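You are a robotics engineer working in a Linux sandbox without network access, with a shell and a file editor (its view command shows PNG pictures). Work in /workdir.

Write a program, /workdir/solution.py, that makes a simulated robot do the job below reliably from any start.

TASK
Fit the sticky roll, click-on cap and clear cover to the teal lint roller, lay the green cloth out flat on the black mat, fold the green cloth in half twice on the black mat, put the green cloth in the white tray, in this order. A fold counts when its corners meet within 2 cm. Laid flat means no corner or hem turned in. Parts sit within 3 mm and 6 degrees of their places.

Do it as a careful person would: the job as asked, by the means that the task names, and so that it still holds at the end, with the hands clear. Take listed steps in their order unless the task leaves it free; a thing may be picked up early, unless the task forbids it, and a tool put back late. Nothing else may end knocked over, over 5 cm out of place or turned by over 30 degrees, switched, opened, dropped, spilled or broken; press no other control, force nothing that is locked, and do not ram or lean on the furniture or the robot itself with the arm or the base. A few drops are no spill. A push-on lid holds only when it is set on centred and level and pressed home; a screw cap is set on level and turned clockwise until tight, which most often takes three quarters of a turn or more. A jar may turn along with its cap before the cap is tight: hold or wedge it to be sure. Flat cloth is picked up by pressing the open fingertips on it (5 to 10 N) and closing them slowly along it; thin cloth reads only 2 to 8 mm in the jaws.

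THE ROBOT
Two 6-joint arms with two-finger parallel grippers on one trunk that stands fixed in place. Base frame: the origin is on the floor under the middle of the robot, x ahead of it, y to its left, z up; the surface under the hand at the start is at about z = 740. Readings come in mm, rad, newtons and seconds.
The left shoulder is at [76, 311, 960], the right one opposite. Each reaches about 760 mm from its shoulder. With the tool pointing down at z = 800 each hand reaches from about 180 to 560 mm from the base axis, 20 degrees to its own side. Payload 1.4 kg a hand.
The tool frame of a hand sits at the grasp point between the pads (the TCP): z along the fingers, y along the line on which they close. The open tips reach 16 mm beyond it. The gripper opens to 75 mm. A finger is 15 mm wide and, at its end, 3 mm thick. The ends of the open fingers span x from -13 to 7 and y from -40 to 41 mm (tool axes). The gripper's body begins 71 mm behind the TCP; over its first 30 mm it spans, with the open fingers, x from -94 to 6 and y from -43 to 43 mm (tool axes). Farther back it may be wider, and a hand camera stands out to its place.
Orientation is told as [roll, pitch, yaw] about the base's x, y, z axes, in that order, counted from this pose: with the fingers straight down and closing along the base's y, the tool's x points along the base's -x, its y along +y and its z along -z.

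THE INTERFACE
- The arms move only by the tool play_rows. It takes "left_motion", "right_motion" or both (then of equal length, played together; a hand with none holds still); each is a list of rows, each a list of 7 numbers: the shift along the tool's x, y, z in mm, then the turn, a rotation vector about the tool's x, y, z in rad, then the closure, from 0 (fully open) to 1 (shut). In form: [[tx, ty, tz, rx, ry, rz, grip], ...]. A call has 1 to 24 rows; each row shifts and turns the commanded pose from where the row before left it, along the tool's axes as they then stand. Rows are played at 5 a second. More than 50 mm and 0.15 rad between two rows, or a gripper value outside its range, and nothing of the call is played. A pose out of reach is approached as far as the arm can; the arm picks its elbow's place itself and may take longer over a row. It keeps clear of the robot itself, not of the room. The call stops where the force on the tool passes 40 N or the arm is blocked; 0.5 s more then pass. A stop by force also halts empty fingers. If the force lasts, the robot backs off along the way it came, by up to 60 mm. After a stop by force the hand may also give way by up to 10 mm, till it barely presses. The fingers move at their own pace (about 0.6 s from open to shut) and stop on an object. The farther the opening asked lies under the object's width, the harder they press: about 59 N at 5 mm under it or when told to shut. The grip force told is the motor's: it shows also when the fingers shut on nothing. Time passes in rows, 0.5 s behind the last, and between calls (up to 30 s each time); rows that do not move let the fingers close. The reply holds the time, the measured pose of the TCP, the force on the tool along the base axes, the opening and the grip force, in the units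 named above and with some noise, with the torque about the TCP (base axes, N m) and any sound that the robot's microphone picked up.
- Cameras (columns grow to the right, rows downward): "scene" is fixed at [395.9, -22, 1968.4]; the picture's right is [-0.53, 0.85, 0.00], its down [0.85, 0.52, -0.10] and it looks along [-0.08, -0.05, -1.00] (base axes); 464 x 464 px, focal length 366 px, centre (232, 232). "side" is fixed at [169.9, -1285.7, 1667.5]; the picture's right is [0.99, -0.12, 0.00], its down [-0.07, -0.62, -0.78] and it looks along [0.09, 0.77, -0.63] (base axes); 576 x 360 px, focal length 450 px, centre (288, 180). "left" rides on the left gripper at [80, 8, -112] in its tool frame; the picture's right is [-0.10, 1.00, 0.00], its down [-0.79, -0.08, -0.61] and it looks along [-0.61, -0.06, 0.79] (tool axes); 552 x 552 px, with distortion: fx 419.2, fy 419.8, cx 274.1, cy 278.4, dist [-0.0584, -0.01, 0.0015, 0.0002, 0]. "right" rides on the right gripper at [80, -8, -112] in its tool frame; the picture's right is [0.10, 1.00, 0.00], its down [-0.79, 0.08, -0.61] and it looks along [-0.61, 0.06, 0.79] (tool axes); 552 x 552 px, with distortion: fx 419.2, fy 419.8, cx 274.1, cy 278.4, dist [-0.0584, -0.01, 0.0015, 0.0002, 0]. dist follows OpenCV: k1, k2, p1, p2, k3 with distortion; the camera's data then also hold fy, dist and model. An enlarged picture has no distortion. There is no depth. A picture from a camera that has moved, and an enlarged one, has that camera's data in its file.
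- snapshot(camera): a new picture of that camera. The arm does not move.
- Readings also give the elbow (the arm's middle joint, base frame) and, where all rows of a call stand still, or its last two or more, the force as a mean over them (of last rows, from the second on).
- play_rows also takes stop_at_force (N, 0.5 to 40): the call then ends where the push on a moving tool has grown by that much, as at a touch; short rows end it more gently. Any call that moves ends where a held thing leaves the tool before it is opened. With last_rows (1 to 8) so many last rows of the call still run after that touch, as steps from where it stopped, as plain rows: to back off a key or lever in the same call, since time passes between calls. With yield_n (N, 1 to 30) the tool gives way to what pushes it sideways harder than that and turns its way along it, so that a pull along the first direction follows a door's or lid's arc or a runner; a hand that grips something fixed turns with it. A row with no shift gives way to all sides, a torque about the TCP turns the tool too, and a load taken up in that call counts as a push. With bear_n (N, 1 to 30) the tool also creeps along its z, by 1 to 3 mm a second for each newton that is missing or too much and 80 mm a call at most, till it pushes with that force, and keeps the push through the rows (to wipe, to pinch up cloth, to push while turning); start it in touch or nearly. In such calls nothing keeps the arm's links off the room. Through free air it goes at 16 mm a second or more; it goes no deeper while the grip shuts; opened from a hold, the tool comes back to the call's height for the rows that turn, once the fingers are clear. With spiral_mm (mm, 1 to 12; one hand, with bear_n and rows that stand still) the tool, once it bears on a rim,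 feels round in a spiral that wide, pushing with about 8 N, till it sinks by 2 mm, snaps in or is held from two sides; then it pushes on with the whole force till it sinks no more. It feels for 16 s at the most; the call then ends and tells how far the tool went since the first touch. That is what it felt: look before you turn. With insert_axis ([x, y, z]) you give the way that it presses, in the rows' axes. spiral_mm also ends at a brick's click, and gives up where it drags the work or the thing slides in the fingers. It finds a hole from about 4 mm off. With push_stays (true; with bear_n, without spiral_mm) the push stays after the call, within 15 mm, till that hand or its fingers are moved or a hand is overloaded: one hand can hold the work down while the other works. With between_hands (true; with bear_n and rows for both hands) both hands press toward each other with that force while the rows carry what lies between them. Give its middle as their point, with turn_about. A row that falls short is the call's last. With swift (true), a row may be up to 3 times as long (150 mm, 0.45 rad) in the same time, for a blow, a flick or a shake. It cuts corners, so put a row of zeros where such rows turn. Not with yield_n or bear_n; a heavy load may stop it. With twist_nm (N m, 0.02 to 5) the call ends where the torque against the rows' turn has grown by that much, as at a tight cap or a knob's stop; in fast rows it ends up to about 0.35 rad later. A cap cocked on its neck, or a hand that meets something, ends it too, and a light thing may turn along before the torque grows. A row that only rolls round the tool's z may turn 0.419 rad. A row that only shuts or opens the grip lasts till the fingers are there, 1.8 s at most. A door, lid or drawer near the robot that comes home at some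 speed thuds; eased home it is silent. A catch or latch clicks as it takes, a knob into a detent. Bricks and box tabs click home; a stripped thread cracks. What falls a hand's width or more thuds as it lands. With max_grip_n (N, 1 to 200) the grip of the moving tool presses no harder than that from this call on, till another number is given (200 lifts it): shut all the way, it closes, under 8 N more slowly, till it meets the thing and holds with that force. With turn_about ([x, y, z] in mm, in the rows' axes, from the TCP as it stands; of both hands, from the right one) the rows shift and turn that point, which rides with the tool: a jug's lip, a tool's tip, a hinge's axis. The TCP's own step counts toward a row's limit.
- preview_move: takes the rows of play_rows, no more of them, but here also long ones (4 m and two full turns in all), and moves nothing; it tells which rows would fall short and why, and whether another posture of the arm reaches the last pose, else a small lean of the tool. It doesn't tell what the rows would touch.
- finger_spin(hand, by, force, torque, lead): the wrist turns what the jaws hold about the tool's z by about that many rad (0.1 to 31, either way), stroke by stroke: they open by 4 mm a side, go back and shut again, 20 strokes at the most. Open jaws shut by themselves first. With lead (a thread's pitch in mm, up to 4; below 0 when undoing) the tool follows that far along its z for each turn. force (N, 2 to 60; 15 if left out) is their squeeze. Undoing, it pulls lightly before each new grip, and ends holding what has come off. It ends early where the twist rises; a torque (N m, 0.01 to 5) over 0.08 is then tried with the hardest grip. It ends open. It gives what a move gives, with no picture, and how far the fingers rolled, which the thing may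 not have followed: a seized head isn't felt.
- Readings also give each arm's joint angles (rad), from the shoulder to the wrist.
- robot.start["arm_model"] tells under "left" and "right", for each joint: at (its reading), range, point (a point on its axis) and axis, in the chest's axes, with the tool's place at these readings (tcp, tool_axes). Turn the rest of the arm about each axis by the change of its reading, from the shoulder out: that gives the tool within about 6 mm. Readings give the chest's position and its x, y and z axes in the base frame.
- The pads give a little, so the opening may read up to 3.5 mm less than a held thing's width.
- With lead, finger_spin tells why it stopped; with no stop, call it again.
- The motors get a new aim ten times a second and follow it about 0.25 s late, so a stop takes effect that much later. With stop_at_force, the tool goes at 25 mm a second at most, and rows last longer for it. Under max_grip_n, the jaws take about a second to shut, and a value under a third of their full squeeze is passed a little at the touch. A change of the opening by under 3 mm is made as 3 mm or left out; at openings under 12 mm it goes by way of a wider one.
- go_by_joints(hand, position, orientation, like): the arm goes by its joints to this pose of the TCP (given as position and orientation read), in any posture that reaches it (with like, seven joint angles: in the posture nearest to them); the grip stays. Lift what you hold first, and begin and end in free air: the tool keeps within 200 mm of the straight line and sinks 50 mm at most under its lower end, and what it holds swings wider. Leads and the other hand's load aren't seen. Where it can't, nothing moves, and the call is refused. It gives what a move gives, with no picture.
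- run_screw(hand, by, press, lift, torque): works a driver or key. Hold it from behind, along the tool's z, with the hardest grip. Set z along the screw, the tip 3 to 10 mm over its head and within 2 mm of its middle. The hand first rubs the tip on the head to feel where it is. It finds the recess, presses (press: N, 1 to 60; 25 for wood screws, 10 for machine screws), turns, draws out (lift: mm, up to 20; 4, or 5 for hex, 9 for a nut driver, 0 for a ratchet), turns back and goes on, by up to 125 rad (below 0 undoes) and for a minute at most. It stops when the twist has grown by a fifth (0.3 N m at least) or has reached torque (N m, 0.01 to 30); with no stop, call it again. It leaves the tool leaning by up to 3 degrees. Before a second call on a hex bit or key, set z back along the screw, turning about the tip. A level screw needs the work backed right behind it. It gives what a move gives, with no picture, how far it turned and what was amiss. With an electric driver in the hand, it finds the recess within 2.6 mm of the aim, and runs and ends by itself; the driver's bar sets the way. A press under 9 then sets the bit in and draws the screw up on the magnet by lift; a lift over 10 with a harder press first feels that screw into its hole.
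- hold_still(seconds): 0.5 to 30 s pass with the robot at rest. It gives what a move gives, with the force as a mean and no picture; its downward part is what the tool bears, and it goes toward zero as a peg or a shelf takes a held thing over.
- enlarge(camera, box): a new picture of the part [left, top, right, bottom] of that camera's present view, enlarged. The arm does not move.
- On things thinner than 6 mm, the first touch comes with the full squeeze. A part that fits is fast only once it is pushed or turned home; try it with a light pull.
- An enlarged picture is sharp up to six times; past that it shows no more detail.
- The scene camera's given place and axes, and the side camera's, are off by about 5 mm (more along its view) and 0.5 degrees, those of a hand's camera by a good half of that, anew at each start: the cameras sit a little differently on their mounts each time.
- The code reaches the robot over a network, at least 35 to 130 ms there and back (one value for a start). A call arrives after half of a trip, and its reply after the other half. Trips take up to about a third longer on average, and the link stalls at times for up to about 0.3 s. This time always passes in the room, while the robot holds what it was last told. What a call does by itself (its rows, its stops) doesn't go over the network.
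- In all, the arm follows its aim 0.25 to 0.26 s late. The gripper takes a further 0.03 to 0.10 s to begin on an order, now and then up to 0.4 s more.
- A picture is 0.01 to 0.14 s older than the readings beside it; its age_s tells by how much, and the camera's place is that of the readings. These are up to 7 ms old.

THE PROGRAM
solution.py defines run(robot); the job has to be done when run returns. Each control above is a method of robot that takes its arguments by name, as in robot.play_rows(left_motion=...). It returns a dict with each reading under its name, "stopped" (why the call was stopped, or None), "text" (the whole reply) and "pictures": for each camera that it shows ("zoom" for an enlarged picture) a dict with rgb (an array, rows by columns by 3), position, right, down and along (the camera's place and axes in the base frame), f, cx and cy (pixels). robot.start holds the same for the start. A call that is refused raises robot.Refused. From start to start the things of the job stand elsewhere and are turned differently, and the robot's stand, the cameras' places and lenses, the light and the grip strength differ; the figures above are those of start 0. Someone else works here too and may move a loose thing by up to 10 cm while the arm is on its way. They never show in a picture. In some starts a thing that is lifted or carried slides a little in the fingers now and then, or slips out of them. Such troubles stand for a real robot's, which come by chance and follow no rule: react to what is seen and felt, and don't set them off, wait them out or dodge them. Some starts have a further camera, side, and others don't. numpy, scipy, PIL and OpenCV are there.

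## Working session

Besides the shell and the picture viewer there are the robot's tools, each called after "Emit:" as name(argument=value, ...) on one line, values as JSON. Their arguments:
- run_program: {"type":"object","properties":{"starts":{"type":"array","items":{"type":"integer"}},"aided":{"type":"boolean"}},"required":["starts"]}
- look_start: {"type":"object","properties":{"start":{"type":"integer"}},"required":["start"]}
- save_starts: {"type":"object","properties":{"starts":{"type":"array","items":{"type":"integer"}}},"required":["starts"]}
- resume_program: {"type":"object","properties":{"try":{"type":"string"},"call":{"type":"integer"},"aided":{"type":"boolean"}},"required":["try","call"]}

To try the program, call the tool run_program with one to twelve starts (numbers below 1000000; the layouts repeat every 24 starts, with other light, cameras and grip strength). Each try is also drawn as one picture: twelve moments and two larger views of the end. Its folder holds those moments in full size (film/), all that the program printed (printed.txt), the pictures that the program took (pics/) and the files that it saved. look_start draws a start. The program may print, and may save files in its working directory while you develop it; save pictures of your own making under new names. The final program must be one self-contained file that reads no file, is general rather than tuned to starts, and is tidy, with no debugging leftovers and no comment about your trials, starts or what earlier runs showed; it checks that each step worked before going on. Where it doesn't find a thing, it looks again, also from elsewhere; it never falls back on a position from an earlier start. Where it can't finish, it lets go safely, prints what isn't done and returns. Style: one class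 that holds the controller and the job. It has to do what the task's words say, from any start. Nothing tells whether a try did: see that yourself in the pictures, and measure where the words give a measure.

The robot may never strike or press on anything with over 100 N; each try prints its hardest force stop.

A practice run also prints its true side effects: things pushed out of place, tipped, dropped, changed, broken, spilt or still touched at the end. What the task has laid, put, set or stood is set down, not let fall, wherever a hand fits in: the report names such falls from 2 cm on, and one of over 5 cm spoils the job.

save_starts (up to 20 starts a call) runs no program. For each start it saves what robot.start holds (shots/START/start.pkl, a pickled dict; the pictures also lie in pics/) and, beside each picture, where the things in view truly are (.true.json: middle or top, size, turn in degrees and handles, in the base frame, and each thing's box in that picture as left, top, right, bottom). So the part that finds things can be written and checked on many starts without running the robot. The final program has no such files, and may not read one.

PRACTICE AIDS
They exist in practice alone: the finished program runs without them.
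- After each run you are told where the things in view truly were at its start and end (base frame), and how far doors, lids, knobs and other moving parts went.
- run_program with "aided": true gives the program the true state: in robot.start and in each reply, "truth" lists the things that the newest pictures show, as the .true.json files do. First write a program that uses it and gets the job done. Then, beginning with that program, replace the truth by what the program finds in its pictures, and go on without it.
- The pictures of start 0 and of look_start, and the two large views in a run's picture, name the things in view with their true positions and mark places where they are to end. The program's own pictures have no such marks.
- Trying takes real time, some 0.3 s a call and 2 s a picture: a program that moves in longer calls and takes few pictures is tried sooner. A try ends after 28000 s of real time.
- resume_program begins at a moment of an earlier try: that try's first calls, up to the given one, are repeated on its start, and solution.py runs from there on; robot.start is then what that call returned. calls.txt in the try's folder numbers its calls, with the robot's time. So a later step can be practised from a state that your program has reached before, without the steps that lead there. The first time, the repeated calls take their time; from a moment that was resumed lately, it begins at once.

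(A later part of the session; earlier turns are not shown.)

```bash
cd /workdir && ls && wc -l src/* && cat build.sh && cat dev/mk.sh && cat src/a_head.py
```

```text
__pycache__
build.sh
dev
pics
runs
shots
solution.py
src
start0
   369 src/a_head.py
   288 src/b_parts.py
   190 src/b_shape.py
   435 src/c_ctrl.py
   455 src/d_roller.py
   415 src/e_cloth.py
    50 src/y_job.py
     4 src/z_run.py
  2206 total
#!/bin/bash
# usage: build.sh [experiment file [checkpoints...]]
cd /workdir
if [ -n "$1" ]; then cat src/[a-y]_*.py dev/dbg.py "$1" > solution.py; shift
 python3 - "$@" >> solution.py <<'P'
import sys,base64,zlib,pickle
R={}
for f in sys.argv[1:]:
    b=open(f,'rb').read(); C=pickle.loads(b); R[tuple(C['reading']['left_position'])+tuple(C['reading']['right_position'])+(C['reading']['time'],)]=base64.b64encode(zlib.compress(b)); print(f,'resume at call',C['n'],file=sys.stderr)
print('RESUMES=',R)
P
else cat src/[a-z]_*.py > solution.py; fi
python3 -m py_compile solution.py && date
#!/bin/bash
# mk.sh "parts" ckpts...
cd /workdir; p=$1; shift; cat dev/tr_asm.py dev/tr_cl.py $(for x in $p; do echo dev/$x.py; done) > dev/exp_c.py; ./build.sh dev/exp_c.py "$@"
"""Assembles a lint roller, then spreads, folds and stows a cloth with two soft arms.

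Lengths are in mm, angles in rad, poses are 4 x 4 matrices in the base frame.
"""
import itertools

import cv2
import numpy as np
from scipy import ndimage, optimize
from scipy.spatial.distance import cdist
from scipy.spatial.transform import Rotation

deg = np.radians
UP = np.array([0.0, 0.0, 1.0])
HANDS = ("left", "right")
SIDE = {"left": 1.0, "right": -1.0}
OTHER = {"left": "right", "right": "left"}

# The arms. Joint order: base, shoulder, elbow, wrist pitch, wrist yaw, roll.
TOOL_DOWN = np.diag([-1.0, 1.0, -1.0])
TOOL_AHEAD = np.array([[0.0, 0.0, 1.0], [0.0, 1.0, 0.0], [-1.0, 0.0, 0.0]])
LINKS = np.array([[20.0, 0, 0], [0, 0, 264.0], [245.0, 0, 60.0], [74.0, 0, 0]])
WRIST_TO_TCP = np.array([44.0, 0.0, 166.3])
JOINT_LOW = np.array([-2.4, -0.55, -1.10, -1.47, -1.45, -1.98])
JOINT_HIGH = np.array([2.4, 2.0, 1.40, 1.47, 1.45, 1.98])
STIFFNESS = np.array([75e3, 75e3, 75e3, 17e3, 17e3, 17e3])  # N mm per rad
FRICTION_LAG = deg([0.25, 0.72, 0.42, 0.35, 0.30, 0.32])
MOTOR_PLAY = deg([0.16, 0.05, 0.01, 0.02, 0.06, 0.04])  # the link trails the motor
WEIGHT_PLAY = deg([0.0, 0.05, 0.0, 0.13, 0.08, 0.07])  # the link hangs on one flank of its gears
FLEX = deg([0.0, 0.05, 0.0, 0.25, 0.36, 0.0])  # per N m
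OPENING = 75.0
TIP = 16.0
PINCH_FORCE, PAT_FORCE = 11.5, 8.0  # N, as asked of the motors; their friction takes a part
GENTLE_GRIP, FIRM_GRIP = 10.0, 28.0  # N
NO_LOAD = np.zeros((0, 4))

# Straight pieces of a finger's outline as its camera sees it: two ends and the way outward,
# each as (x, distance from the pad's face, z).
FINGER_EDGES = np.array([
    [[4.6, 0.4, 16.0], [4.6, 1.2, 16.0], [1, 0, 1]],
    [[4.0, 4.7, 12.0], [5.0, 7.4, -8.0], [0, 1, 0]],
    [[6.0, 10.1, -19.0], [6.0, 19.8, -42.0], [0, 1, 0]],
    [[-2.9, 0.0, 14.5], [-7.0, 0.0, 11.0], [0, -1, 0]],
    [[-15.9, 0.0, 1.0], [-37.2, 0.0, -32.0], [0, -1, 0]]])

TABLE = 740.0
MAT_SIZE = np.array([440.0, 490.0])
CLOTH_SIDE = 315.0
PINCH, INSET = 40.0, 14.0  # from which opening, and how far inside its edges, one layer is pinched
WIDE_PINCH, WIDE_INSET = 66.0, 23.0  # the same for two layers
CREASE = 4.0  # the length of cloth that a pinch takes up for good
STAGGER = 4.0  # the first fold ends so far to the right, as the inner layer comes out longer in the second
MEETING = 16.5  # corners that look farther apart are folded anew
SPRING = 56.0  # how far beyond the fingertips a folded end of two layers comes to lie
# Distance ahead and height of the fingertips as they lay the hanging cloth down. The way is flat
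# where the lower hem touches, so that the hem trails and is not tucked under.
LAYING = ((380, 335), (380, 300), (355, 290), (330, 280), (305, 270), (280, 255), (250, 230), (35, 17), (0, 5))
STROKE = ((0.0, 0.75), (0.45, 0.6), (0.7, 0.3), (0.75, 0.0))  # the way over a flap, in shares of its length
FINE = 4  # points of a joint path between two stations
SQUARE = np.array([[-1.0, -1.0], [1.0, -1.0], [1.0, 1.0], [-1.0, 1.0]])
TRAY_SIDE, TRAY_FLOOR, TRAY_RIM = 212.0, 4.0, 25.0
TABLE_LOW, TABLE_HIGH = np.array([-240.0, -560.0]), np.array([450.0, 900.0])  # from the mat's middle


class Trouble(Exception):
    """A step of the job could not be done."""


SETBACKS = (Trouble, ValueError, IndexError, cv2.error)  # the others come of pictures that make no sense


# ---------------------------------------------------------------- geometry

def unit(vectors):
    vectors = np.asarray(vectors, float)
    return vectors / np.maximum(np.linalg.norm(vectors, axis=-1, keepdims=True), 1e-9)


def turn(axis, angle):
    """Rotation matrices about the x, y or z axis (0, 1, 2)."""
    angle = np.asarray(angle, float)
    i, j = (axis + 1) % 3, (axis + 2) % 3
    matrix = np.zeros(angle.shape + (3, 3))
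    matrix[..., axis, axis] = 1.0
    matrix[..., i, i] = matrix[..., j, j] = np.cos(angle)
    matrix[..., j, i] = np.sin(angle)
    matrix[..., i, j] = -np.sin(angle)
    return matrix


def make_pose(position, rotation):
    position, rotation = np.asarray(position, float), np.asarray(rotation, float)
    pose = np.zeros(np.broadcast_shapes(position.shape[:-1], rotation.shape[:-2]) + (4, 4))
    pose[..., :3, :3], pose[..., :3, 3], pose[..., 3, 3] = rotation, position, 1.0
    return pose


def small_pose(shift_and_turn):
    return make_pose(shift_and_turn[..., :3], Rotation.from_rotvec(shift_and_turn[..., 3:]).as_matrix())


def tool_pose(position, yaw, tilt, roll=0.0):
    """The tool at a point, its fingers leaning by `tilt` from straight down toward `yaw`."""
    return make_pose(position, turn(2, yaw) @ turn(1, -np.asarray(tilt)) @ turn(0, roll) @ TOOL_DOWN)


def shifted(pose, shift):
    return make_pose(pose[..., :3, 3] + shift, pose[..., :3, :3])


def backed(pose, distance):
    """A tool pose drawn back along the fingers."""
    return shifted(pose, -distance * pose[..., :3, 2])


def transform(pose, points):
    return np.asarray(points, float) @ np.swapaxes(pose[..., :3, :3], -1, -2) + pose[..., None, :3, 3]


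def rotation_between(start, end):
    """The rotation vector from one pose to another, in the axes of the first."""
    return Rotation.from_matrix(start[:3, :3].T @ end[:3, :3]).as_rotvec()


def blend(start, end, fractions):
    """Poses on the straight way between two poses."""
    fractions = np.asarray(fractions, float)[:, None]
    turns = Rotation.from_rotvec(fractions * rotation_between(start, end)).as_matrix()
    return make_pose(start[:3, 3] + fractions * (end[:3, 3] - start[:3, 3]), start[:3, :3] @ turns)


def along_polyline(corners, fractions):
    """Points at given fractions of each side of an open polyline, with the sides' directions."""
    sides = np.diff(corners, axis=0)
    points = corners[:-1, None] + np.asarray(fractions)[None, :, None] * sides[:, None]
    return points.reshape(-1, corners.shape[1]), np.repeat(unit(sides), len(fractions), axis=0)


def resampled(path, count):
    """A path with so many points, spread evenly over those that it has."""
    places = np.linspace(0, len(path) - 1, count)
    return np.column_stack([np.interp(places, np.arange(len(path)), column) for column in np.transpose(path)])


def robust_fit(misfits, start, rounds=4, soft=1.5):
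    """Parameters that make the misfits small, outliers aside; each is expected to be 0 +- 1."""
    values, identity = np.array(start, float), np.eye(len(start))
    for _ in range(rounds):
        base = misfits(values)
        slopes = np.column_stack([(misfits(values + 1e-3 * step) - base) / 1e-3 for step in identity])
        change = np.zeros(len(values))
        for _ in range(6):
            weighted = slopes.T / (1.0 + ((base + slopes @ change) / soft) ** 2)
            change = -np.linalg.solve(weighted @ slopes + identity, weighted @ base + values)
        values = values + change
    return values


# ---------------------------------------------------------------- kinematics

def arm_base(hand):
    return np.array([60.0, 300.0 * SIDE[hand], 960.0])


def bearing(hand, place):
    """The direction in which an arm reaches for a place."""
    away = np.asarray(place)[..., :2] - arm_base(hand)[:2]
    return np.arctan2(away[..., 1], away[..., 0])


def arm_chain(hand, joints):
    """Tool pose, the places of base, shoulder, elbow, wrist pitch and wrist, and the joint axes."""
    joints = np.asarray(joints, float)
    swing = turn(2, joints[..., 0])
    pitches = np.cumsum(joints[..., 1:4], axis=-1)
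    frames = [swing] + [swing @ turn(1, pitches[..., i]) for i in range(3)]
    places = [np.broadcast_to(arm_base(hand), joints.shape[:-1] + (3,))]
    for frame, link in zip(frames, LINKS):
        places.append(places[-1] + frame @ link)
    rotation = frames[3] @ turn(2, joints[..., 4]) @ turn(0, joints[..., 5]) @ TOOL_AHEAD
    axes = [swing[..., 2]] + [swing[..., 1]] * 3 + [frames[3][..., 2], rotation[..., 2]]
    pose = make_pose(places[4] + rotation @ WRIST_TO_TCP, rotation)
    return pose, np.stack(places, axis=-2), np.stack(axes, axis=-2)


def forward(hand, joints):
    return arm_chain(hand, joints)[0]


def inverse(hand, pose):
    """Joint angles for tool poses; a pose out of reach gives a stretched elbow."""
    rotation = pose[..., :3, :3]
    wrist = pose[..., :3, 3] - rotation @ WRIST_TO_TCP - arm_base(hand)
    swing = np.arctan2(wrist[..., 1], wrist[..., 0])
    local = turn(2, -swing) @ rotation @ TOOL_AHEAD.T
    pitch = np.arctan2(-local[..., 2, 0], local[..., 0, 0])
    yaw = np.arcsin(np.clip(local[..., 1, 0], -1, 1))
    roll = np.arctan2(-local[..., 1, 2], local[..., 1, 1])
    out = np.hypot(wrist[..., 0], wrist[..., 1]) - LINKS[0, 0] - LINKS[3, 0] * np.cos(pitch)
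    high = wrist[..., 2] + LINKS[3, 0] * np.sin(pitch)
    upper, fore = np.linalg.norm(LINKS[1:3], axis=1)
    bend = np.arccos(np.clip((out ** 2 + high ** 2 - upper ** 2 - fore ** 2) / (2 * upper * fore), -1, 1))
    shoulder = np.arctan2(out, high) - np.arctan2(fore * np.sin(bend), upper + fore * np.cos(bend))
    elbow = bend - np.arctan2(LINKS[2, 0], LINKS[2, 2])
    return np.stack([swing, shoulder, elbow, pitch - shoulder - elbow, yaw, roll], axis=-1)


def jacobian(hand, joints):
    """Shift of the TCP for each radian of each joint, one row a joint."""
    pose, places, axes = arm_chain(hand, joints)
    return np.cross(axes, pose[..., None, :3, 3] - places[..., [0, 1, 2, 3, 4, 4], :])


def sag(hand, joints):
    """How far the arm's weight turns each link away from its motor."""
    pose, places, axes = arm_chain(hand, joints)
    masses = [(places[..., 1:3, :].mean(axis=-2), 1.2, 1), (places[..., 2:4, :].mean(axis=-2), 1.0, 2),
              (places[..., 4, :], 0.85, 3), (transform(pose, [[-40, 0, -90]])[..., 0, :], 0.7, 5)]
    torques = np.zeros(axes.shape[:-1])
    for centre, mass, last in masses:
        levers = centre[..., None, :] - places[..., [0, 1, 2, 3, 4, 4], :]
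        torques += np.sum(np.cross(levers, -0.00981 * mass * UP) * axes, axis=-1) * (np.arange(6) <= last)
    return FLEX * torques + WEIGHT_PLAY * np.tanh(torques / 0.05)


def base_error(hand, shift_and_turn):
    """The motion that takes an arm from its nominal place to its true one."""
    base = arm_base(hand)
    return shifted(small_pose(shift_and_turn), base) @ make_pose(-base, np.eye(3))


def hand_spheres(width):
    """The gripper with its camera as spheres (x, y, z, radius) in the tool frame."""
    spheres = [(80, 0, -114, 22), (55, 0, -117, 11), (30, 0, -119, 9), (5, 0, -121, 9),
               (-44, 0, -115, 35), (-44, 0, -150, 35), (-44, 0, -185, 35), (-86, 0, -105, 18)]
    spheres += [(x, y, -86, 15) for x in (-8, -35, -62, -82) for y in (-31, 0, 31)]
    for z, thick, xs in ((12, 4, (2, -4)), (0, 8, (2, -12)), (-15, 12, (0, -16, -30)),
                         (-32, 18, (-3, -25, -48)), (-50, 24, (-6, -30, -55, -80)),
                         (-68, 26, (-7, -35, -62, -82))):
        spheres += [(x, side * (width + thick) / 2, z, thick / 2) for x in xs for side in (-1, 1)]
    return np.array(spheres, float)


def arm_spheres(hand, joints, in_hand):
    """Centres and radii of spheres that cover the arm and those given in the tool frame."""
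    pose, places, axes = arm_chain(hand, joints)
    shoulder, elbow, pitch, wrist = (places[..., i, :] for i in range(1, 5))
    links = [(wrist + 62 * axes[..., 4, :], 42), (pitch, 42), (elbow, 52)]
    links += [(elbow + (pitch - elbow) * t, 42) for t in (0.2, 0.4, 0.6, 0.8)]
    links += [(shoulder + (elbow - shoulder) * t, 40) for t in (0.4, 0.7)]
    centres = np.concatenate([transform(pose, in_hand[:, :3]),
                              np.stack([centre for centre, _ in links], axis=-2)], axis=-2)
    return centres, np.concatenate([in_hand[:, 3], [radius for _, radius in links]])


# ---------------------------------------------------------------- pictures

def camera_pose(picture):
    axes = np.column_stack([picture["right"], picture["down"], picture["along"]])
    return make_pose(picture["position"], Rotation.from_matrix(axes).as_matrix())


def project(view, points, pose=None):
    """Pixel places of points; those behind the camera come out far off the picture."""
    pose = view["pose"] if pose is None else pose
    local = (np.asarray(points, float) - pose[:3, 3]) @ pose[:3, :3]
    depth = local[..., 2:]
    return np.where(depth > 5.0, view["f"] * local[..., :2] / np.maximum(depth, 5.0) + view["centre"], -1e4)


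def rays(view, pixels):
    flat = (np.asarray(pixels, float) - view["centre"]) / view["f"]
    return unit(np.concatenate([flat, np.ones(flat.shape[:-1] + (1,))], axis=-1) @ view["pose"][:3, :3].T)


def at_height(view, pixels, z):
    """The points at height z that are seen at these pixels."""
    origin, directions = view["pose"][:3, 3], rays(view, pixels)
    return origin + directions * (np.asarray(z)[..., None] - origin[2]) / np.minimum(directions[..., 2:], -1e-3)


def sample(image, pixels, outside=np.nan):
    return ndimage.map_coordinates(image, [pixels[..., 1] - 0.5, pixels[..., 0] - 0.5], order=1, cval=outside)


def brightness(view, blur=1.0):
    return ndimage.gaussian_filter(np.log(view["rgb"].astype(np.float32).mean(axis=2) + 8.0), blur)


def plan_image(view, low, high, z, step):
    """The picture drawn on the level plane at height z; rows run along x, columns along y."""
    xs, ys = np.arange(low[0], high[0], step), np.arange(low[1], high[1], step)
    grid = np.stack(np.broadcast_arrays(xs[:, None], ys[None, :], z), axis=-1)
    pixels = (project(view, grid) - 0.5).astype(np.float32)
    return cv2.remap(view["rgb"], pixels[..., 0], pixels[..., 1], cv2.INTER_LINEAR)


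def outward_normals(view, points, tangents, outward):
    """Pixel places of outline points, and the outline's outward normals in the picture."""
    pixels = project(view, points)
    along = unit(project(view, points + 0.2 * tangents) - pixels)
    normals = np.column_stack([-along[:, 1], along[:, 0]])
    facing = np.sum((project(view, points + 0.2 * outward) - pixels) * normals, axis=1)
    return pixels, normals * np.where(facing < 0, -1.0, 1.0)[:, None]


def rising_edges(image, pixels, normals, reach, least, share=0.0):
    """The first rise of `image` along each normal that has a share of the steepest one there.

    Returns the places of the rises and which of them were found.
    """
    steps = np.arange(-reach, reach + 0.25, 0.5)
    profile = sample(image, pixels[:, None] + steps[None, :, None] * normals[:, None])
    rise = np.nan_to_num(profile[:, 4:] - profile[:, :-4], nan=-1.0)
    columns, rows = np.arange(rise.shape[1]), np.arange(len(rise))
    first = (rise > np.maximum(least, share * rise.max(axis=1, keepdims=True))).argmax(axis=1)[:, None]
    peak = np.where((columns >= first) & (columns < first + 10), rise, -1.0).argmax(axis=1)
    inner = np.clip(peak, 1, len(columns) - 2)
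    before, top, after = (rise[rows, inner + k] for k in (-1, 0, 1))
    found = (top > least) & (peak == inner) & (before > 0) & (after > 0)
    fine = np.clip((before - after) / (2 * np.minimum(before - 2 * top + after, -1e-6)), -1, 1)
    return pixels + (steps[inner + 2] + 0.5 * fine)[:, None] * normals, found


def finger_outline(width):
    """Points on the outline of both fingers in the tool frame, with tangents and outward ways."""
    parts = []
    for mirror in ([1, -1, 1], [1, 1, 1]):
        for edge in FINGER_EDGES:
            points, tangents = along_polyline((edge[:2] + [0, width / 2, 0]) * mirror, np.linspace(0, 1, 4))
            parts.append((points, tangents, np.tile(edge[2] * mirror, (len(points), 1))))
    return [np.concatenate(column) for column in zip(*parts)]


def mat_outline(mat, count=40):
    """Points on the edge of a mat given as (x, y, yaw), with tangents and outward ways."""
    square = np.array([[-1, -1, 0], [1, -1, 0], [1, 1, 0], [-1, 1, 0], [-1, -1, 0]]) * np.append(MAT_SIZE / 2, 0)
    corners = square @ turn(2, mat[2]).T + [mat[0], mat[1], TABLE]
    points, tangents = along_polyline(corners, np.linspace(0.02, 0.98, count))
    return points, tangents, np.cross(tangents, UP)


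def gripper_mask(view, width):
    """The pixels of a hand camera's picture that its own gripper may cover."""
    mask = np.zeros(view["rgb"].shape[:2], np.uint8)
    finger = np.array([[8, -2, 19], [8, 7, 19], [-13, -2, 11], [8, 11, -12], [-50, -2, -45],
                       [8, -2, -72], [8, 28, -50], [8, 28, -75]]) + [0, width / 2, 0]
    body = np.array([[x, y, z] for x in (-60, 8) for y in (-70, 70) for z in (-63, -105)])
    for solid in (finger, finger * [1, -1, 1], body):
        outline = cv2.convexHull(project(view, solid, view["mount"]).astype(np.int32))
        cv2.fillConvexPoly(mask, outline, 1)
    return mask


def in_sight(mask, pixels, border=4):
    """Which pixels lie in the picture and off the mask."""
    height, width = mask.shape
    inside = np.all((pixels > border) & (pixels < [width - border, height - border]), axis=-1)
    index = np.where(inside[..., None], pixels, 0).astype(int)
    return inside & (mask[index[..., 1], index[..., 0]] == 0)


def blobs(mask, least):
    """The connected patches of a mask that have at least so many pixels, largest first."""
    _, labels, stats, _ = cv2.connectedComponentsWithStats(mask.astype(np.uint8))
    order = np.argsort(-stats[1:, cv2.CC_STAT_AREA]) + 1
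    return [labels == label for label in order if stats[label, cv2.CC_STAT_AREA] >= least]
```

```bash
cd /workdir && cat src/e_cloth.py
```

```text
    # ------------------------------------------------------------ seeing cloth and tray

    def table_views(self):
        """Pictures of the table: from the scene camera, from the hands at several places, and from the side."""
        self.park()
        yield self.look("scene")
        for hand in HANDS:
            for x, y in ((420.0, 80.0), (420.0, 330.0), (350.0, 560.0)):
                if self.watch(hand, on_table([x, SIDE[hand] * y])):
                    yield self.look(hand)
            self.park(hand)
        if "side" in self.lens:
            yield self.look("side")

    def see_cloth(self):
        """The outline of the cloth, seen with the arms out of the way."""
        low, high = self.mat[:2] + TABLE_LOW, self.mat[:2] + TABLE_HIGH
        for view in self.table_views():
            outline = cloth_outline(view, low, high)
            if outline is not None:
                view = self.look(view["camera"], on_table(np.vstack([outline + shift for shift in 30.0 * SQUARE])))
                self.note_cloth(view)
                self.view, closer = view, cloth_outline(view, low, high)
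                return outline if closer is None else closer
        raise Trouble("the cloth is not to be seen")

    def see_folded(self, heights, length):
        """The corners of the folded cloth, and how far apart its layers end at the near left and right one.

        The cloth has to be about half its side deep, and as long as given.
        """
        outline = self.see_cloth()
        corners, stray = quadrangle(outline, self.view, heights)
        if stray > 14.0 or np.abs(side_lengths(corners) - [length, CLOTH_SIDE / 2 - 3.0] * 2).max() > 18.0:
            raise Trouble("the cloth is not neatly folded")
        ahead, leftward = cloth_axes(corners)
        return corners, [corner_spread(self.view, outline, corner, np.array([ahead, across]))
                         for corner, across in zip(corners, (-leftward, leftward))]

    def see_tray(self):
        """Find the tray within the right arm's reach, and keep clear of its rim."""
        for view in self.table_views():
            tray = find_tray(view, np.array([170.0, -900.0]), (760.0, 100.0), 4.0, 0.0)
            if tray is not None:
                view = self.look(view["camera"], around(tray, 150.0, 0.0, TRAY_RIM))
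                closer = find_tray(view, tray[:2] - 130.0, tray[:2] + 130.0, 2.0, 0.7)
                self.tray = tray if closer is None else closer
                rim = resampled(np.vstack([SQUARE, SQUARE[0]]), 49) * TRAY_SIDE / 2 @ turn(2, self.tray[2])[:2, :2].T
                self.obstacles["tray"] = [(*point, 3.0, TABLE + TRAY_RIM) for point in self.tray[:2] + rim]
                return
        raise Trouble("the tray is not to be seen")

    def farthest_cloth(self, hand, near, way):
        """The point of the cloth that lies farthest along a way, as a hand's camera sees it near a place."""
        outline = cloth_outline(self.look(hand), near - 110.0, near + 110.0, 1.0)
        return None if outline is None else outline[np.argmax(outline @ way - 0.2 * np.abs(cross(way, outline - near)))]

    # ------------------------------------------------------------ handling the cloth

    def least_tilt(self, hand, tip, yaws, wanted):
        """For each yaw the tilt nearest to a wanted one at which the fingertips get to a point."""
        tilts = deg(np.arange(-12, 46, 4))
        joints = self.joints_for(hand, tip_pose(tip, tool_pose(np.zeros(3), yaws[:, None], tilts)[..., :3, :3]))
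        return tilts[(np.minimum(self.joint_room(joints), 0.1) - 0.01 * np.abs(tilts - wanted)).argmax(axis=1)]

    def carry_paths(self, hand, tips, yaws, tilts):
        """Joint angles that take the fingertips through points, leaning outward where the reach needs it."""
        out = bearing(hand, tips)
        upright = turn(2, -out) @ tool_pose(np.zeros(3), yaws, tilts)[..., :3, :3]

        def joints(leans):
            return self.joints_for(hand, tip_pose(tips, turn(2, out) @ turn(1, -leans) @ upright))

        leans = deg(np.arange(0, 76, 5))
        needed = leans[np.minimum(self.joint_room(joints(leans[:, None, None])), 0.07).argmax(axis=0)]
        needed[:, 1:-1] = ndimage.uniform_filter1d(ndimage.maximum_filter1d(needed, 3), 3)[:, 1:-1]
        return joints(needed)

    def carry_options(self, hand, way, turns, opening):
        """Ways to pinch at the first station of a way and to carry along it, as (cost, joint path), best first.

        A station holds the place of the fingertips and how far the hand has got with its turn, from 0 to 1.
        `turns` lists the yaws at both ends that may be used, each pair with its cost.
        """
        way = resampled(way, FINE * (len(way) - 1) + 1)
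        tips, progress = way[:, :3], way[:, 3]
        first, last, costs = np.tile(turns, (2, 1)).T
        wanted = np.repeat(deg([4, 24]), len(turns))[:, None]
        low, high = self.least_tilt(hand, tips[0], first, wanted), self.least_tilt(hand, tips[-1], last, wanted)
        paths = self.carry_paths(hand, tips, first[:, None] + np.outer(last - first, progress),
                                 low[:, None] + np.outer(high - low, progress))
        level = np.abs(self.pose_at(hand, paths[:, 0])[:, 2, 1]) < 0.02
        smooth = np.abs(np.diff(paths, axis=1)).max(axis=(1, 2)) < 0.8
        usable = level & smooth & (self.joint_room(paths).min(axis=1) > 0.02)
        costs = costs + 0.4 * (np.abs(low) + np.abs(high)) + 3.0 * np.maximum(0.0, low - deg(24))
        paths, costs = paths[usable], costs[usable]
        gaps = self.clearance(hand, paths, ("table", "cloth", "arm"), opening).min(axis=1)
        costs = costs + np.maximum(0.0, 25.0 - gaps) / 30.0
        return [(costs[i], paths[i]) for i in np.argsort(costs) if gaps[i] > 8.0]

    def plan_carry(self, ways, turns, opening=PINCH):
        """The cost and the joint paths of the best way to carry with one hand or both, or None."""
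        options = [self.carry_options(hand, ways[hand], turns[hand], opening)[:10] for hand in ways]
        for pair in sorted(itertools.product(*options), key=lambda pair: sum(cost for cost, _ in pair)):
            paths = {hand: path for hand, (_, path) in zip(ways, pair)}
            if len(paths) == 1 or self.arms_apart("left", paths["left"][::2], paths["right"][::2], opening).min() > 22.0:
                return sum(cost for cost, _ in pair), paths
        return None

    @staticmethod
    def edge_turns(hand, before, after, flip):
        """Yaws for holding an edge that turns from `before` to `after` (0 is along y), and their costs.

        The fingers best close across the edge, and must do so if the cloth is flipped over about it.
        """
        across = -SIDE[hand] * np.pi / 2
        slants = SIDE[hand] * deg(np.array([0, 8, 15, 25, 45, -15, -30] + ([] if flip else [60, 75, 90, 105, 120])))
        endings = [(-1.0, 1.5), (-0.5, 2.2)] if flip else [(1.0, 0.5)]
        return np.vstack([np.column_stack([before + across + slants, after + across + share * slants, cost * np.abs(slants)])
                          for share, cost in endings])

    def held_point(self, hand, path, inward):
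        """The point of the cloth that a pinch brings to the fingertips: that under the inner finger."""
        pose = self.pose_at(hand, path[0])
        return fingertips(pose)[:2] + PINCH / 2 * pose[:2, 1] * np.sign(pose[:2, 1] @ inward)

    def nudged(self, hand, path, shifts):
        """A joint path shifted over the table, as far as the arm reaches."""
        moved = self.joints_for(hand, shifted(self.pose_at(hand, path), np.insert(shifts, 2, 0.0, axis=-1)))
        return np.where(self.joint_room(moved)[:, None] > -0.05, moved, path)

    def set_grips(self, hands, widths, **options):
        self.play({hand: [self.aim[hand]] * len(widths) for hand in hands},
                  {hand: 1.0 - np.asarray(widths) / OPENING for hand in hands}, **options)

    def touch_down(self, poses, force):
        """Bring the fingertips down at these poses, and press with them."""
        self.travel_together({hand: shifted(pose, 45.0 * UP) for hand, pose in poses.items()}, 20.0)
        if self.follow({hand: self.line_path(hand, [shifted(pose, 12.0 * UP)]) for hand, pose in poses.items()}, 100.0):
            raise Trouble("a hand met something on its way to the cloth")
        misses = {hand: (pose - self.pose(hand))[:3, 3] * [1, 1, 0] for hand, pose in poses.items()}
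        self.follow({hand: self.line_path(hand, [shifted(pose, 0.7 * misses[hand])]) for hand, pose in poses.items()}, 60.0)
        self.press(poses, force)

    def press(self, hands, force):
        pushes = -force * np.outer([0.5, 1.0], UP)
        self.play({hand: self.motor_aims(hand, np.tile(self.goal[hand], (2, 1)), pushes) for hand in hands})

    def pinch(self, paths, opening=PINCH, slope=(0.0, 0.0)):
        """Press the open fingertips on the cloth where the paths begin, and close them slowly.

        The fingertips go down by `slope` in x and y, so that one reaches the table beside a pile of layers.
        """
        lean = Rotation.from_rotvec(np.cross(UP, np.append(slope, 0.0))).as_matrix()
        poses = {hand: self.pose_at(hand, path[0]) for hand, path in paths.items()}
        self.set_grips(paths, [opening], max_grip_n=200)
        self.touch_down({hand: tip_pose(fingertips(pose), lean @ pose[:3, :3]) for hand, pose in poses.items()}, PINCH_FORCE)
        self.set_grips(paths, [0.0], max_grip_n=50)
        if not all(self.holds_cloth(hand) for hand in paths):
            raise Trouble("the fingers missed the cloth")

    def holds_cloth(self, hand):
        return self.grip[hand] > 0.99 and self.width(hand) > 1.0

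    def carry(self, paths, first, last, speed):
        """Carry the cloth from one station of the paths to another."""
        stopped = self.follow({hand: path[FINE * first + 1:FINE * last + 1] for hand, path in paths.items()}, speed, 4)
        if stopped or not all(self.holds_cloth(hand) for hand in paths):
            raise Trouble("the cloth could not be carried: %s" % (stopped or "it slipped out of the fingers"))

    def lift_off(self, hands):
        paths = {hand: self.line_path(hand, [shifted(self.goal_pose(hand), 55.0 * UP)]) for hand in hands}
        self.follow({hand: np.clip(path, JOINT_LOW, JOINT_HIGH) for hand, path in paths.items()}, 100.0)

    def release(self, hands, opening=PINCH):
        """Open the fingers slowly and lift them off the cloth."""
        self.set_grips(hands, [15.0, opening])
        self.lift_off(hands)

    def smooth_out(self, hands, outward, flap, pile):
        """Let go of an edge that lies on a pile so high, and stroke the flap that was held down and outward."""
        self.set_grips(hands, [15.0, PINCH])
        paths = {}
        for hand in hands:
            pose = self.goal_pose(hand)
            way = unit(pose[:3, 1] * [1, 1, 0]) * np.sign(pose[:2, 1] @ outward)
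            start = on_table(fingertips(pose)) + PINCH / 2 * way + pile * UP
            stations = [start + flap * (ahead * way + height * UP) for ahead, height in STROKE]
            paths[hand] = np.clip(self.line_path(hand, tip_pose(np.array(stations), pose[:3, :3])), JOINT_LOW, JOINT_HIGH)
        self.follow(paths, 80.0)
        self.press(hands, PAT_FORCE)
        self.lift_off(hands)

    def pat(self, hand, point, yaw):
        """Press the cloth flat at a point."""
        tilt = self.least_tilt(hand, on_table(point), np.array([yaw]), 0.0)[0]
        self.set_grips([hand], [15.0], max_grip_n=200)
        self.touch_down({hand: tip_pose(on_table(point) + 6.0 * UP, tool_pose(np.zeros(3), yaw, tilt)[:3, :3])}, PAT_FORCE)
        self.lift_off([hand])

    def put_cloth_down(self):
        """Lay down what is still held of the cloth, and open both hands."""
        shut = sorted((hand for hand in HANDS if self.grip[hand] > 0.99), key=self.holds_cloth)
        for hand in shut:
            if hand == shut[-1] and self.holds_cloth(hand) and self.pose(hand)[2, 3] > TABLE + 60.0:
                self.park(OTHER[hand])
                place = np.array([self.mat[0] - 60.0, self.mat[1] + 40.0, TABLE + 30.0])
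                self.travel(hand, tool_pose(place, bearing(hand, place), deg(30)), ignore=("cloth",), speed=150.0)
            self.release([hand])

    # ------------------------------------------------------------ spreading the cloth

    def plan_drag(self, hand, point, middle):
        """A way to lift the cloth by one point, and to draw it out across the mat."""
        x, y = max(self.mat[0] - 70.0, 400.0), max(self.mat[1] - 170.0, -250.0)
        places = [[*point, 2], [*point, 30], [*middle, 160], [*middle, 410],
                  [x, y, 410], [x, y + 110, 330], [x, y + 400, 25], [x, y + 420, 5]]
        way = np.column_stack([places + TABLE * UP, [0, 0, 0.2, 0.5, 1, 1, 1, 1]])
        slants = deg(np.arange(-90, 91, 15))
        turns = np.column_stack([bearing(hand, point) + slants, bearing(hand, places[-1]) + slants, np.abs(slants)])
        return self.plan_carry({hand: way}, {hand: turns})

    def draw_out(self, outline, anywhere):
        """Lift the cloth by an outlying corner, or by any point well inside it, and draw it out across the mat."""
        middle, tips = outline.mean(axis=0), sharp_points(outline, deg(30))
        merits = np.linalg.norm(outline[tips] - middle, axis=1) * (1.0 + 0.5 * squareness(outline)[tips])
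        merits *= self.random.uniform(0.9, 1.0, len(tips)) * [self.novelty(outline[tip]) for tip in tips]
        corners = [inside(outline, tip, 26.0) for tip in tips[np.argsort(-merits)]]
        inner = [(middle + outline[index]) / 2 for index in self.random.integers(len(outline), size=12)]
        for point in inner + corners if anywhere else corners + inner:
            plans = [plan for plan in (self.plan_drag(hand, point, middle) for hand in HANDS) if plan]
            if plans:
                paths = min(plans, key=lambda plan: plan[0])[1]
                self.tried = [point]
                self.pinch(paths)
                self.carry(paths, 0, 4, 220.0)
                self.carry(paths, 4, 7, 180.0)
                self.tried = [fingertips(self.pose(hand))[:2] for hand in paths]
                return self.release(paths)
        raise Trouble("the cloth is out of reach")

    def novelty(self, point):
        """Less than 1 for a point at which the cloth was held last."""
        return 0.7 if any(np.linalg.norm(point - tried) < 60.0 for tried in self.tried) else 1.0

    def plan_lay(self, left, right, flip):
        """A way to hang the cloth from two points of an edge, and to lay it out on the mat toward the robot."""
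        swing = wrapped(np.pi / 2 - direction(left - right))
        if abs(swing) > deg(125):
            return None
        x, y = max(self.mat[0] - MAT_SIZE[0] / 2 + 36.0, 278.0), np.clip(0.0, self.mat[1] - 72.0, self.mat[1] + 72.0)
        middle = (left + right) / 2
        way = np.array([[*middle, 2, 0], [*middle, 30, 0], [*(middle + [480.0, y]) / 2, 335, 0.6]]
                       + [[x + ahead, y, height, 1] for ahead, height in LAYING]) + [0, 0, TABLE, 0]
        angles = np.pi / 2 + swing * (way[:, 3] - 1.0)
        halves = np.linalg.norm(left - right) / 2 * np.column_stack([np.cos(angles), np.sin(angles), np.zeros((len(way), 2))])
        plan = self.plan_carry({hand: way + SIDE[hand] * halves for hand in HANDS},
                               {hand: self.edge_turns(hand, -swing, 0.0, flip) for hand in HANDS})
        return plan and (plan[0] + 0.3 * abs(swing), plan[1])

    def lay_out(self, outline):
        """Hang the cloth from the likeliest stretch of its hem and lay it out; returns whether there is one."""
        grips = [(merit * self.random.uniform(0.85, 1.0) * np.sqrt(self.novelty(first) * self.novelty(second)), first, second)
                 for merit, first, second in edge_grips(outline) if merit > 0.2]
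        choices = []
        for merit, first, second in sorted(grips, key=lambda grip: -grip[0])[:14]:
            plans = [self.plan_lay(first, second, False), self.plan_lay(second, first, True)]
            choices += [(merit * np.exp(-0.1 * plan[0]), plan[1], first, second) for plan in plans if plan]
        if not choices:
            return False
        _, paths, *self.tried = max(choices, key=lambda choice: choice[0])
        inward = (self.tried[1] - self.tried[0])[::-1] * [-1, 1]
        tips = {hand: fingertips(self.pose_at(hand, path))[:, :2] for hand, path in paths.items()}
        for hand in HANDS:
            toward = unit(tips[OTHER[hand]] - tips[hand])
            gathered = (self.held_point(hand, paths[hand], inward) - tips[hand][0]) @ toward[0]
            paths[hand][1:] = self.nudged(hand, paths[hand][1:], gathered * toward[1:])
        self.pinch(paths)
        self.carry(paths, 0, 3, 190.0)
        self.carry(paths, 3, 9, 70.0)
        self.carry(paths, 9, 11, 150.0)
        self.tried = [fingertips(self.pose(hand))[:2] for hand in paths]
        self.smooth_out(paths, [-1.0, 0.0], 22.0, 3.0)
        return True

    def on_mat(self, points):
        return np.all(np.abs((points - self.mat[:2]) @ turn(2, self.mat[2])[:2, :2]) < MAT_SIZE / 2 + 3.0)

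    def spread(self):
        """Lay the cloth out flat on the mat, where it can be folded. Returns its corners."""
        most_open, in_vain = 0.0, 0
        for _ in range(30):
            try:
                self.put_cloth_down()
                outline = self.see_cloth()
                corners, stray = quadrangle(outline, self.view)
                flat = stray < 9.5 and np.abs(side_lengths(corners) - CLOTH_SIDE).max() < 10.0
                if flat and self.on_mat(corners) and self.plan_first_fold(corners):
                    return corners
                share = area(outline) / CLOTH_SIDE ** 2
                in_vain = 0 if flat or share > most_open + 0.04 else in_vain + 1
                most_open = max(most_open, share)
                if share < 0.3 or in_vain > 2 or not self.lay_out(outline):
                    most_open = 0.0
                    self.draw_out(outline, stray < 15.0 and share < 0.6)
            except SETBACKS as setback:
                print("Trying again:", setback)
        raise Trouble("the cloth could not be laid flat")

    # ------------------------------------------------------------ folding the cloth

    def plan_first_fold(self, corners):
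        """Joint paths that bring the far corners of the flat cloth onto the near ones, or None."""
        ahead, leftward = cloth_axes(corners)
        turns = {hand: self.edge_turns(hand, direction(ahead), direction(ahead), True)[:4] * [1, 1, 4] for hand in HANDS}
        for inset in (INSET, INSET + 6.0):
            plan = self.plan_carry({hand: fold_arc(corners[far] - inset * ahead - INSET * SIDE[hand] * leftward,
                                                   corners[near] + (inset + 12.0) * ahead - INSET * SIDE[hand] * leftward, 1.0, 10.0)
                                    for hand, near, far in (("left", 0, 3), ("right", 1, 2))}, turns)
            if plan:
                return plan[1]
        return None

    def land(self, paths, targets):
        """Carry the cloth down the last stretch of a fold, so that the fingertips end at these places."""
        shares = np.clip((np.arange(5 * FINE + 1) - 4 * FINE) / (FINE / 2), 0.0, 1.0)
        shifts = {hand: targets[hand] - fingertips(self.pose_at(hand, path[-1]))[:2] for hand, path in paths.items()}
        self.carry({hand: self.nudged(hand, path, np.outer(shares, shifts[hand])) for hand, path in paths.items()}, 4, 5, 100.0)
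        for hand in paths:
            self.settle(hand, shifted(self.pose(hand), np.append(targets[hand] - fingertips(self.pose(hand))[:2], 0.0)), 2.0)

    def first_fold(self, corners):
        """Fold the far half of the cloth onto the near one with both hands. Returns the new corners."""
        paths, axes = self.plan_first_fold(corners), cloth_axes(corners)
        held = np.array([axes @ (self.held_point(hand, paths[hand], -axes[0]) - corners[far]) for hand, far in zip(HANDS, (3, 2))])
        self.pinch(paths)
        tips = np.array([fingertips(self.pose(hand))[:2] for hand in HANDS])
        self.carry(paths, 0, 4, 120.0)
        lower = [self.farthest_cloth(hand, corner, SIDE[hand] * axes[1] - axes[0]) for hand, corner in zip(HANDS, corners)]
        if any(corner is None for corner in lower) or abs(np.linalg.norm(lower[0] - lower[1]) - CLOTH_SIDE) > 20.0:
            raise Trouble("the lower half of the cloth does not lie flat")
        leftward = unit(lower[0] - lower[1])
        ahead = leftward[::-1] * [1, -1]
        flaps = (CLOTH_SIDE - (tips - lower) @ ahead - held[:, 0]) / 2 - CREASE
        sideways = held[:, 1].mean() - STAGGER + np.array([1, -1]) * (np.linalg.norm(tips[0] - tips[1]) / 2 + 2.0)
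        self.land(paths, dict(zip(HANDS, np.mean(lower, axis=0) + np.outer(flaps, ahead) + np.outer(sideways, leftward))))
        self.smooth_out(paths, -ahead, flaps.mean(), 6.0)
        corners, spreads = self.see_folded((3.0, 5.0, 12.0, 5.0), CLOTH_SIDE + 4.0)
        self.tried = corners[2:]
        if max(*spreads, *(lower - corners[:2]) @ ahead) > MEETING:
            raise Trouble("the corners do not meet after the first fold")
        return corners

    def second_fold(self, corners):
        """Fold the left half of the cloth onto the right one. Returns the new corners."""
        ahead, leftward = cloth_axes(corners)
        start, end = (corners[near] + 0.45 * (corners[far] - corners[near]) for near, far in ((0, 3), (1, 2)))
        way, yaw = fold_arc(start - WIDE_INSET * leftward, end + SPRING * leftward, 1.1, 16.0), direction(ahead)
        plan = self.plan_carry({"right": way}, {"right": np.array([[yaw, yaw, 0.0]])}, WIDE_PINCH)
        if plan is None:
            raise Trouble("the folded cloth is out of reach")
        self.pinch(plan[1], WIDE_PINCH, 0.045 * leftward)
        self.carry(plan[1], 0, 4, 120.0)
        edge = self.farthest_cloth("right", end, -leftward)
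        if edge is None:
            raise Trouble("the lower half of the cloth is not to be seen")
        shift = (edge - end) @ leftward * leftward
        self.land(plan[1], {"right": end + shift + SPRING * leftward})
        self.smooth_out(plan[1], -leftward, SPRING - 8.0, 12.0)
        self.pat("right", corners[1] + shift + 20.0 * (ahead + leftward), yaw + deg(50))
        corners, spreads = self.see_folded((4.0, 5.0, 16.0, 16.0), CLOTH_SIDE / 2)
        if max(spreads[1], (edge - corners[1:3].mean(axis=0)) @ leftward) > MEETING:
            raise Trouble("the corners do not meet after the second fold")
        return corners

    def stow(self, corners):
        """Take the folded cloth where its four corners lie, and lay it into the tray.

        Both fingertips stand on the mat beside the corners, so that they sweep up every layer.
        """
        self.see_tray()
        depth, inward = 29.0, unit(np.sum(cloth_axes(corners), axis=0))
        diagonal = np.linalg.norm(corners[3] - corners[1])
        start, hanging, yaw = corners[1] + depth * inward, diagonal - depth, self.tray[2] + np.pi / 4
        back = np.array([np.cos(yaw), np.sin(yaw)])
        end = self.tray[:2] - (diagonal / 2 - depth + 2.0) * back
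        way = np.array([[*start, 2, 0], [*start, 25, 0], [*(start + 0.5 * hanging * inward), 0.6 * hanging, 0],
                        [*(start + 0.7 * hanging * inward), hanging + 50, 0], [*(end + 0.95 * hanging * back), hanging + 50, 1],
                        [*(end + 0.9 * hanging * back), hanging + 5, 1], [*(end + 0.6 * hanging * back), 0.75 * hanging, 1],
                        [*(end + 15.0 * back), 40, 1], [*end, TRAY_FLOOR + 10.0, 1]]) + [0, 0, TABLE, 0]
        plan = self.plan_carry({"right": way}, {"right": np.array([[direction(inward), yaw, 0.0]])})
        if plan is None:
            raise Trouble("the tray is out of reach")
        self.pinch(plan[1], OPENING)
        self.carry(plan[1], 0, 4, 150.0)
        self.carry(plan[1], 4, 8, 120.0)
        self.release(plan[1], 60.0)
        self.pat("right", end - 5.0 * back, yaw)
        self.see_tray()
        corners, spreads = self.see_folded((10.0, 10.0, 18.0, 18.0), CLOTH_SIDE / 2)
        if spreads[1] > MEETING + 3.0:
            raise Trouble("the corners have come apart in the tray")
        if np.abs((corners - self.tray[:2]) @ turn(2, self.tray[2])[:2, :2]).max() > TRAY_SIDE / 2:
            raise Trouble("the cloth is not all in the tray")

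    def tidy_cloth(self):
        """Spread the cloth, fold it twice and stow it; begin anew if a step goes wrong."""
        for _ in range(10):
            corners = self.spread()
            try:
                return self.stow(self.second_fold(self.first_fold(corners)))
            except SETBACKS as setback:
                print("Trying again:", setback)
        raise Trouble("the cloth could not be folded and stowed")
```

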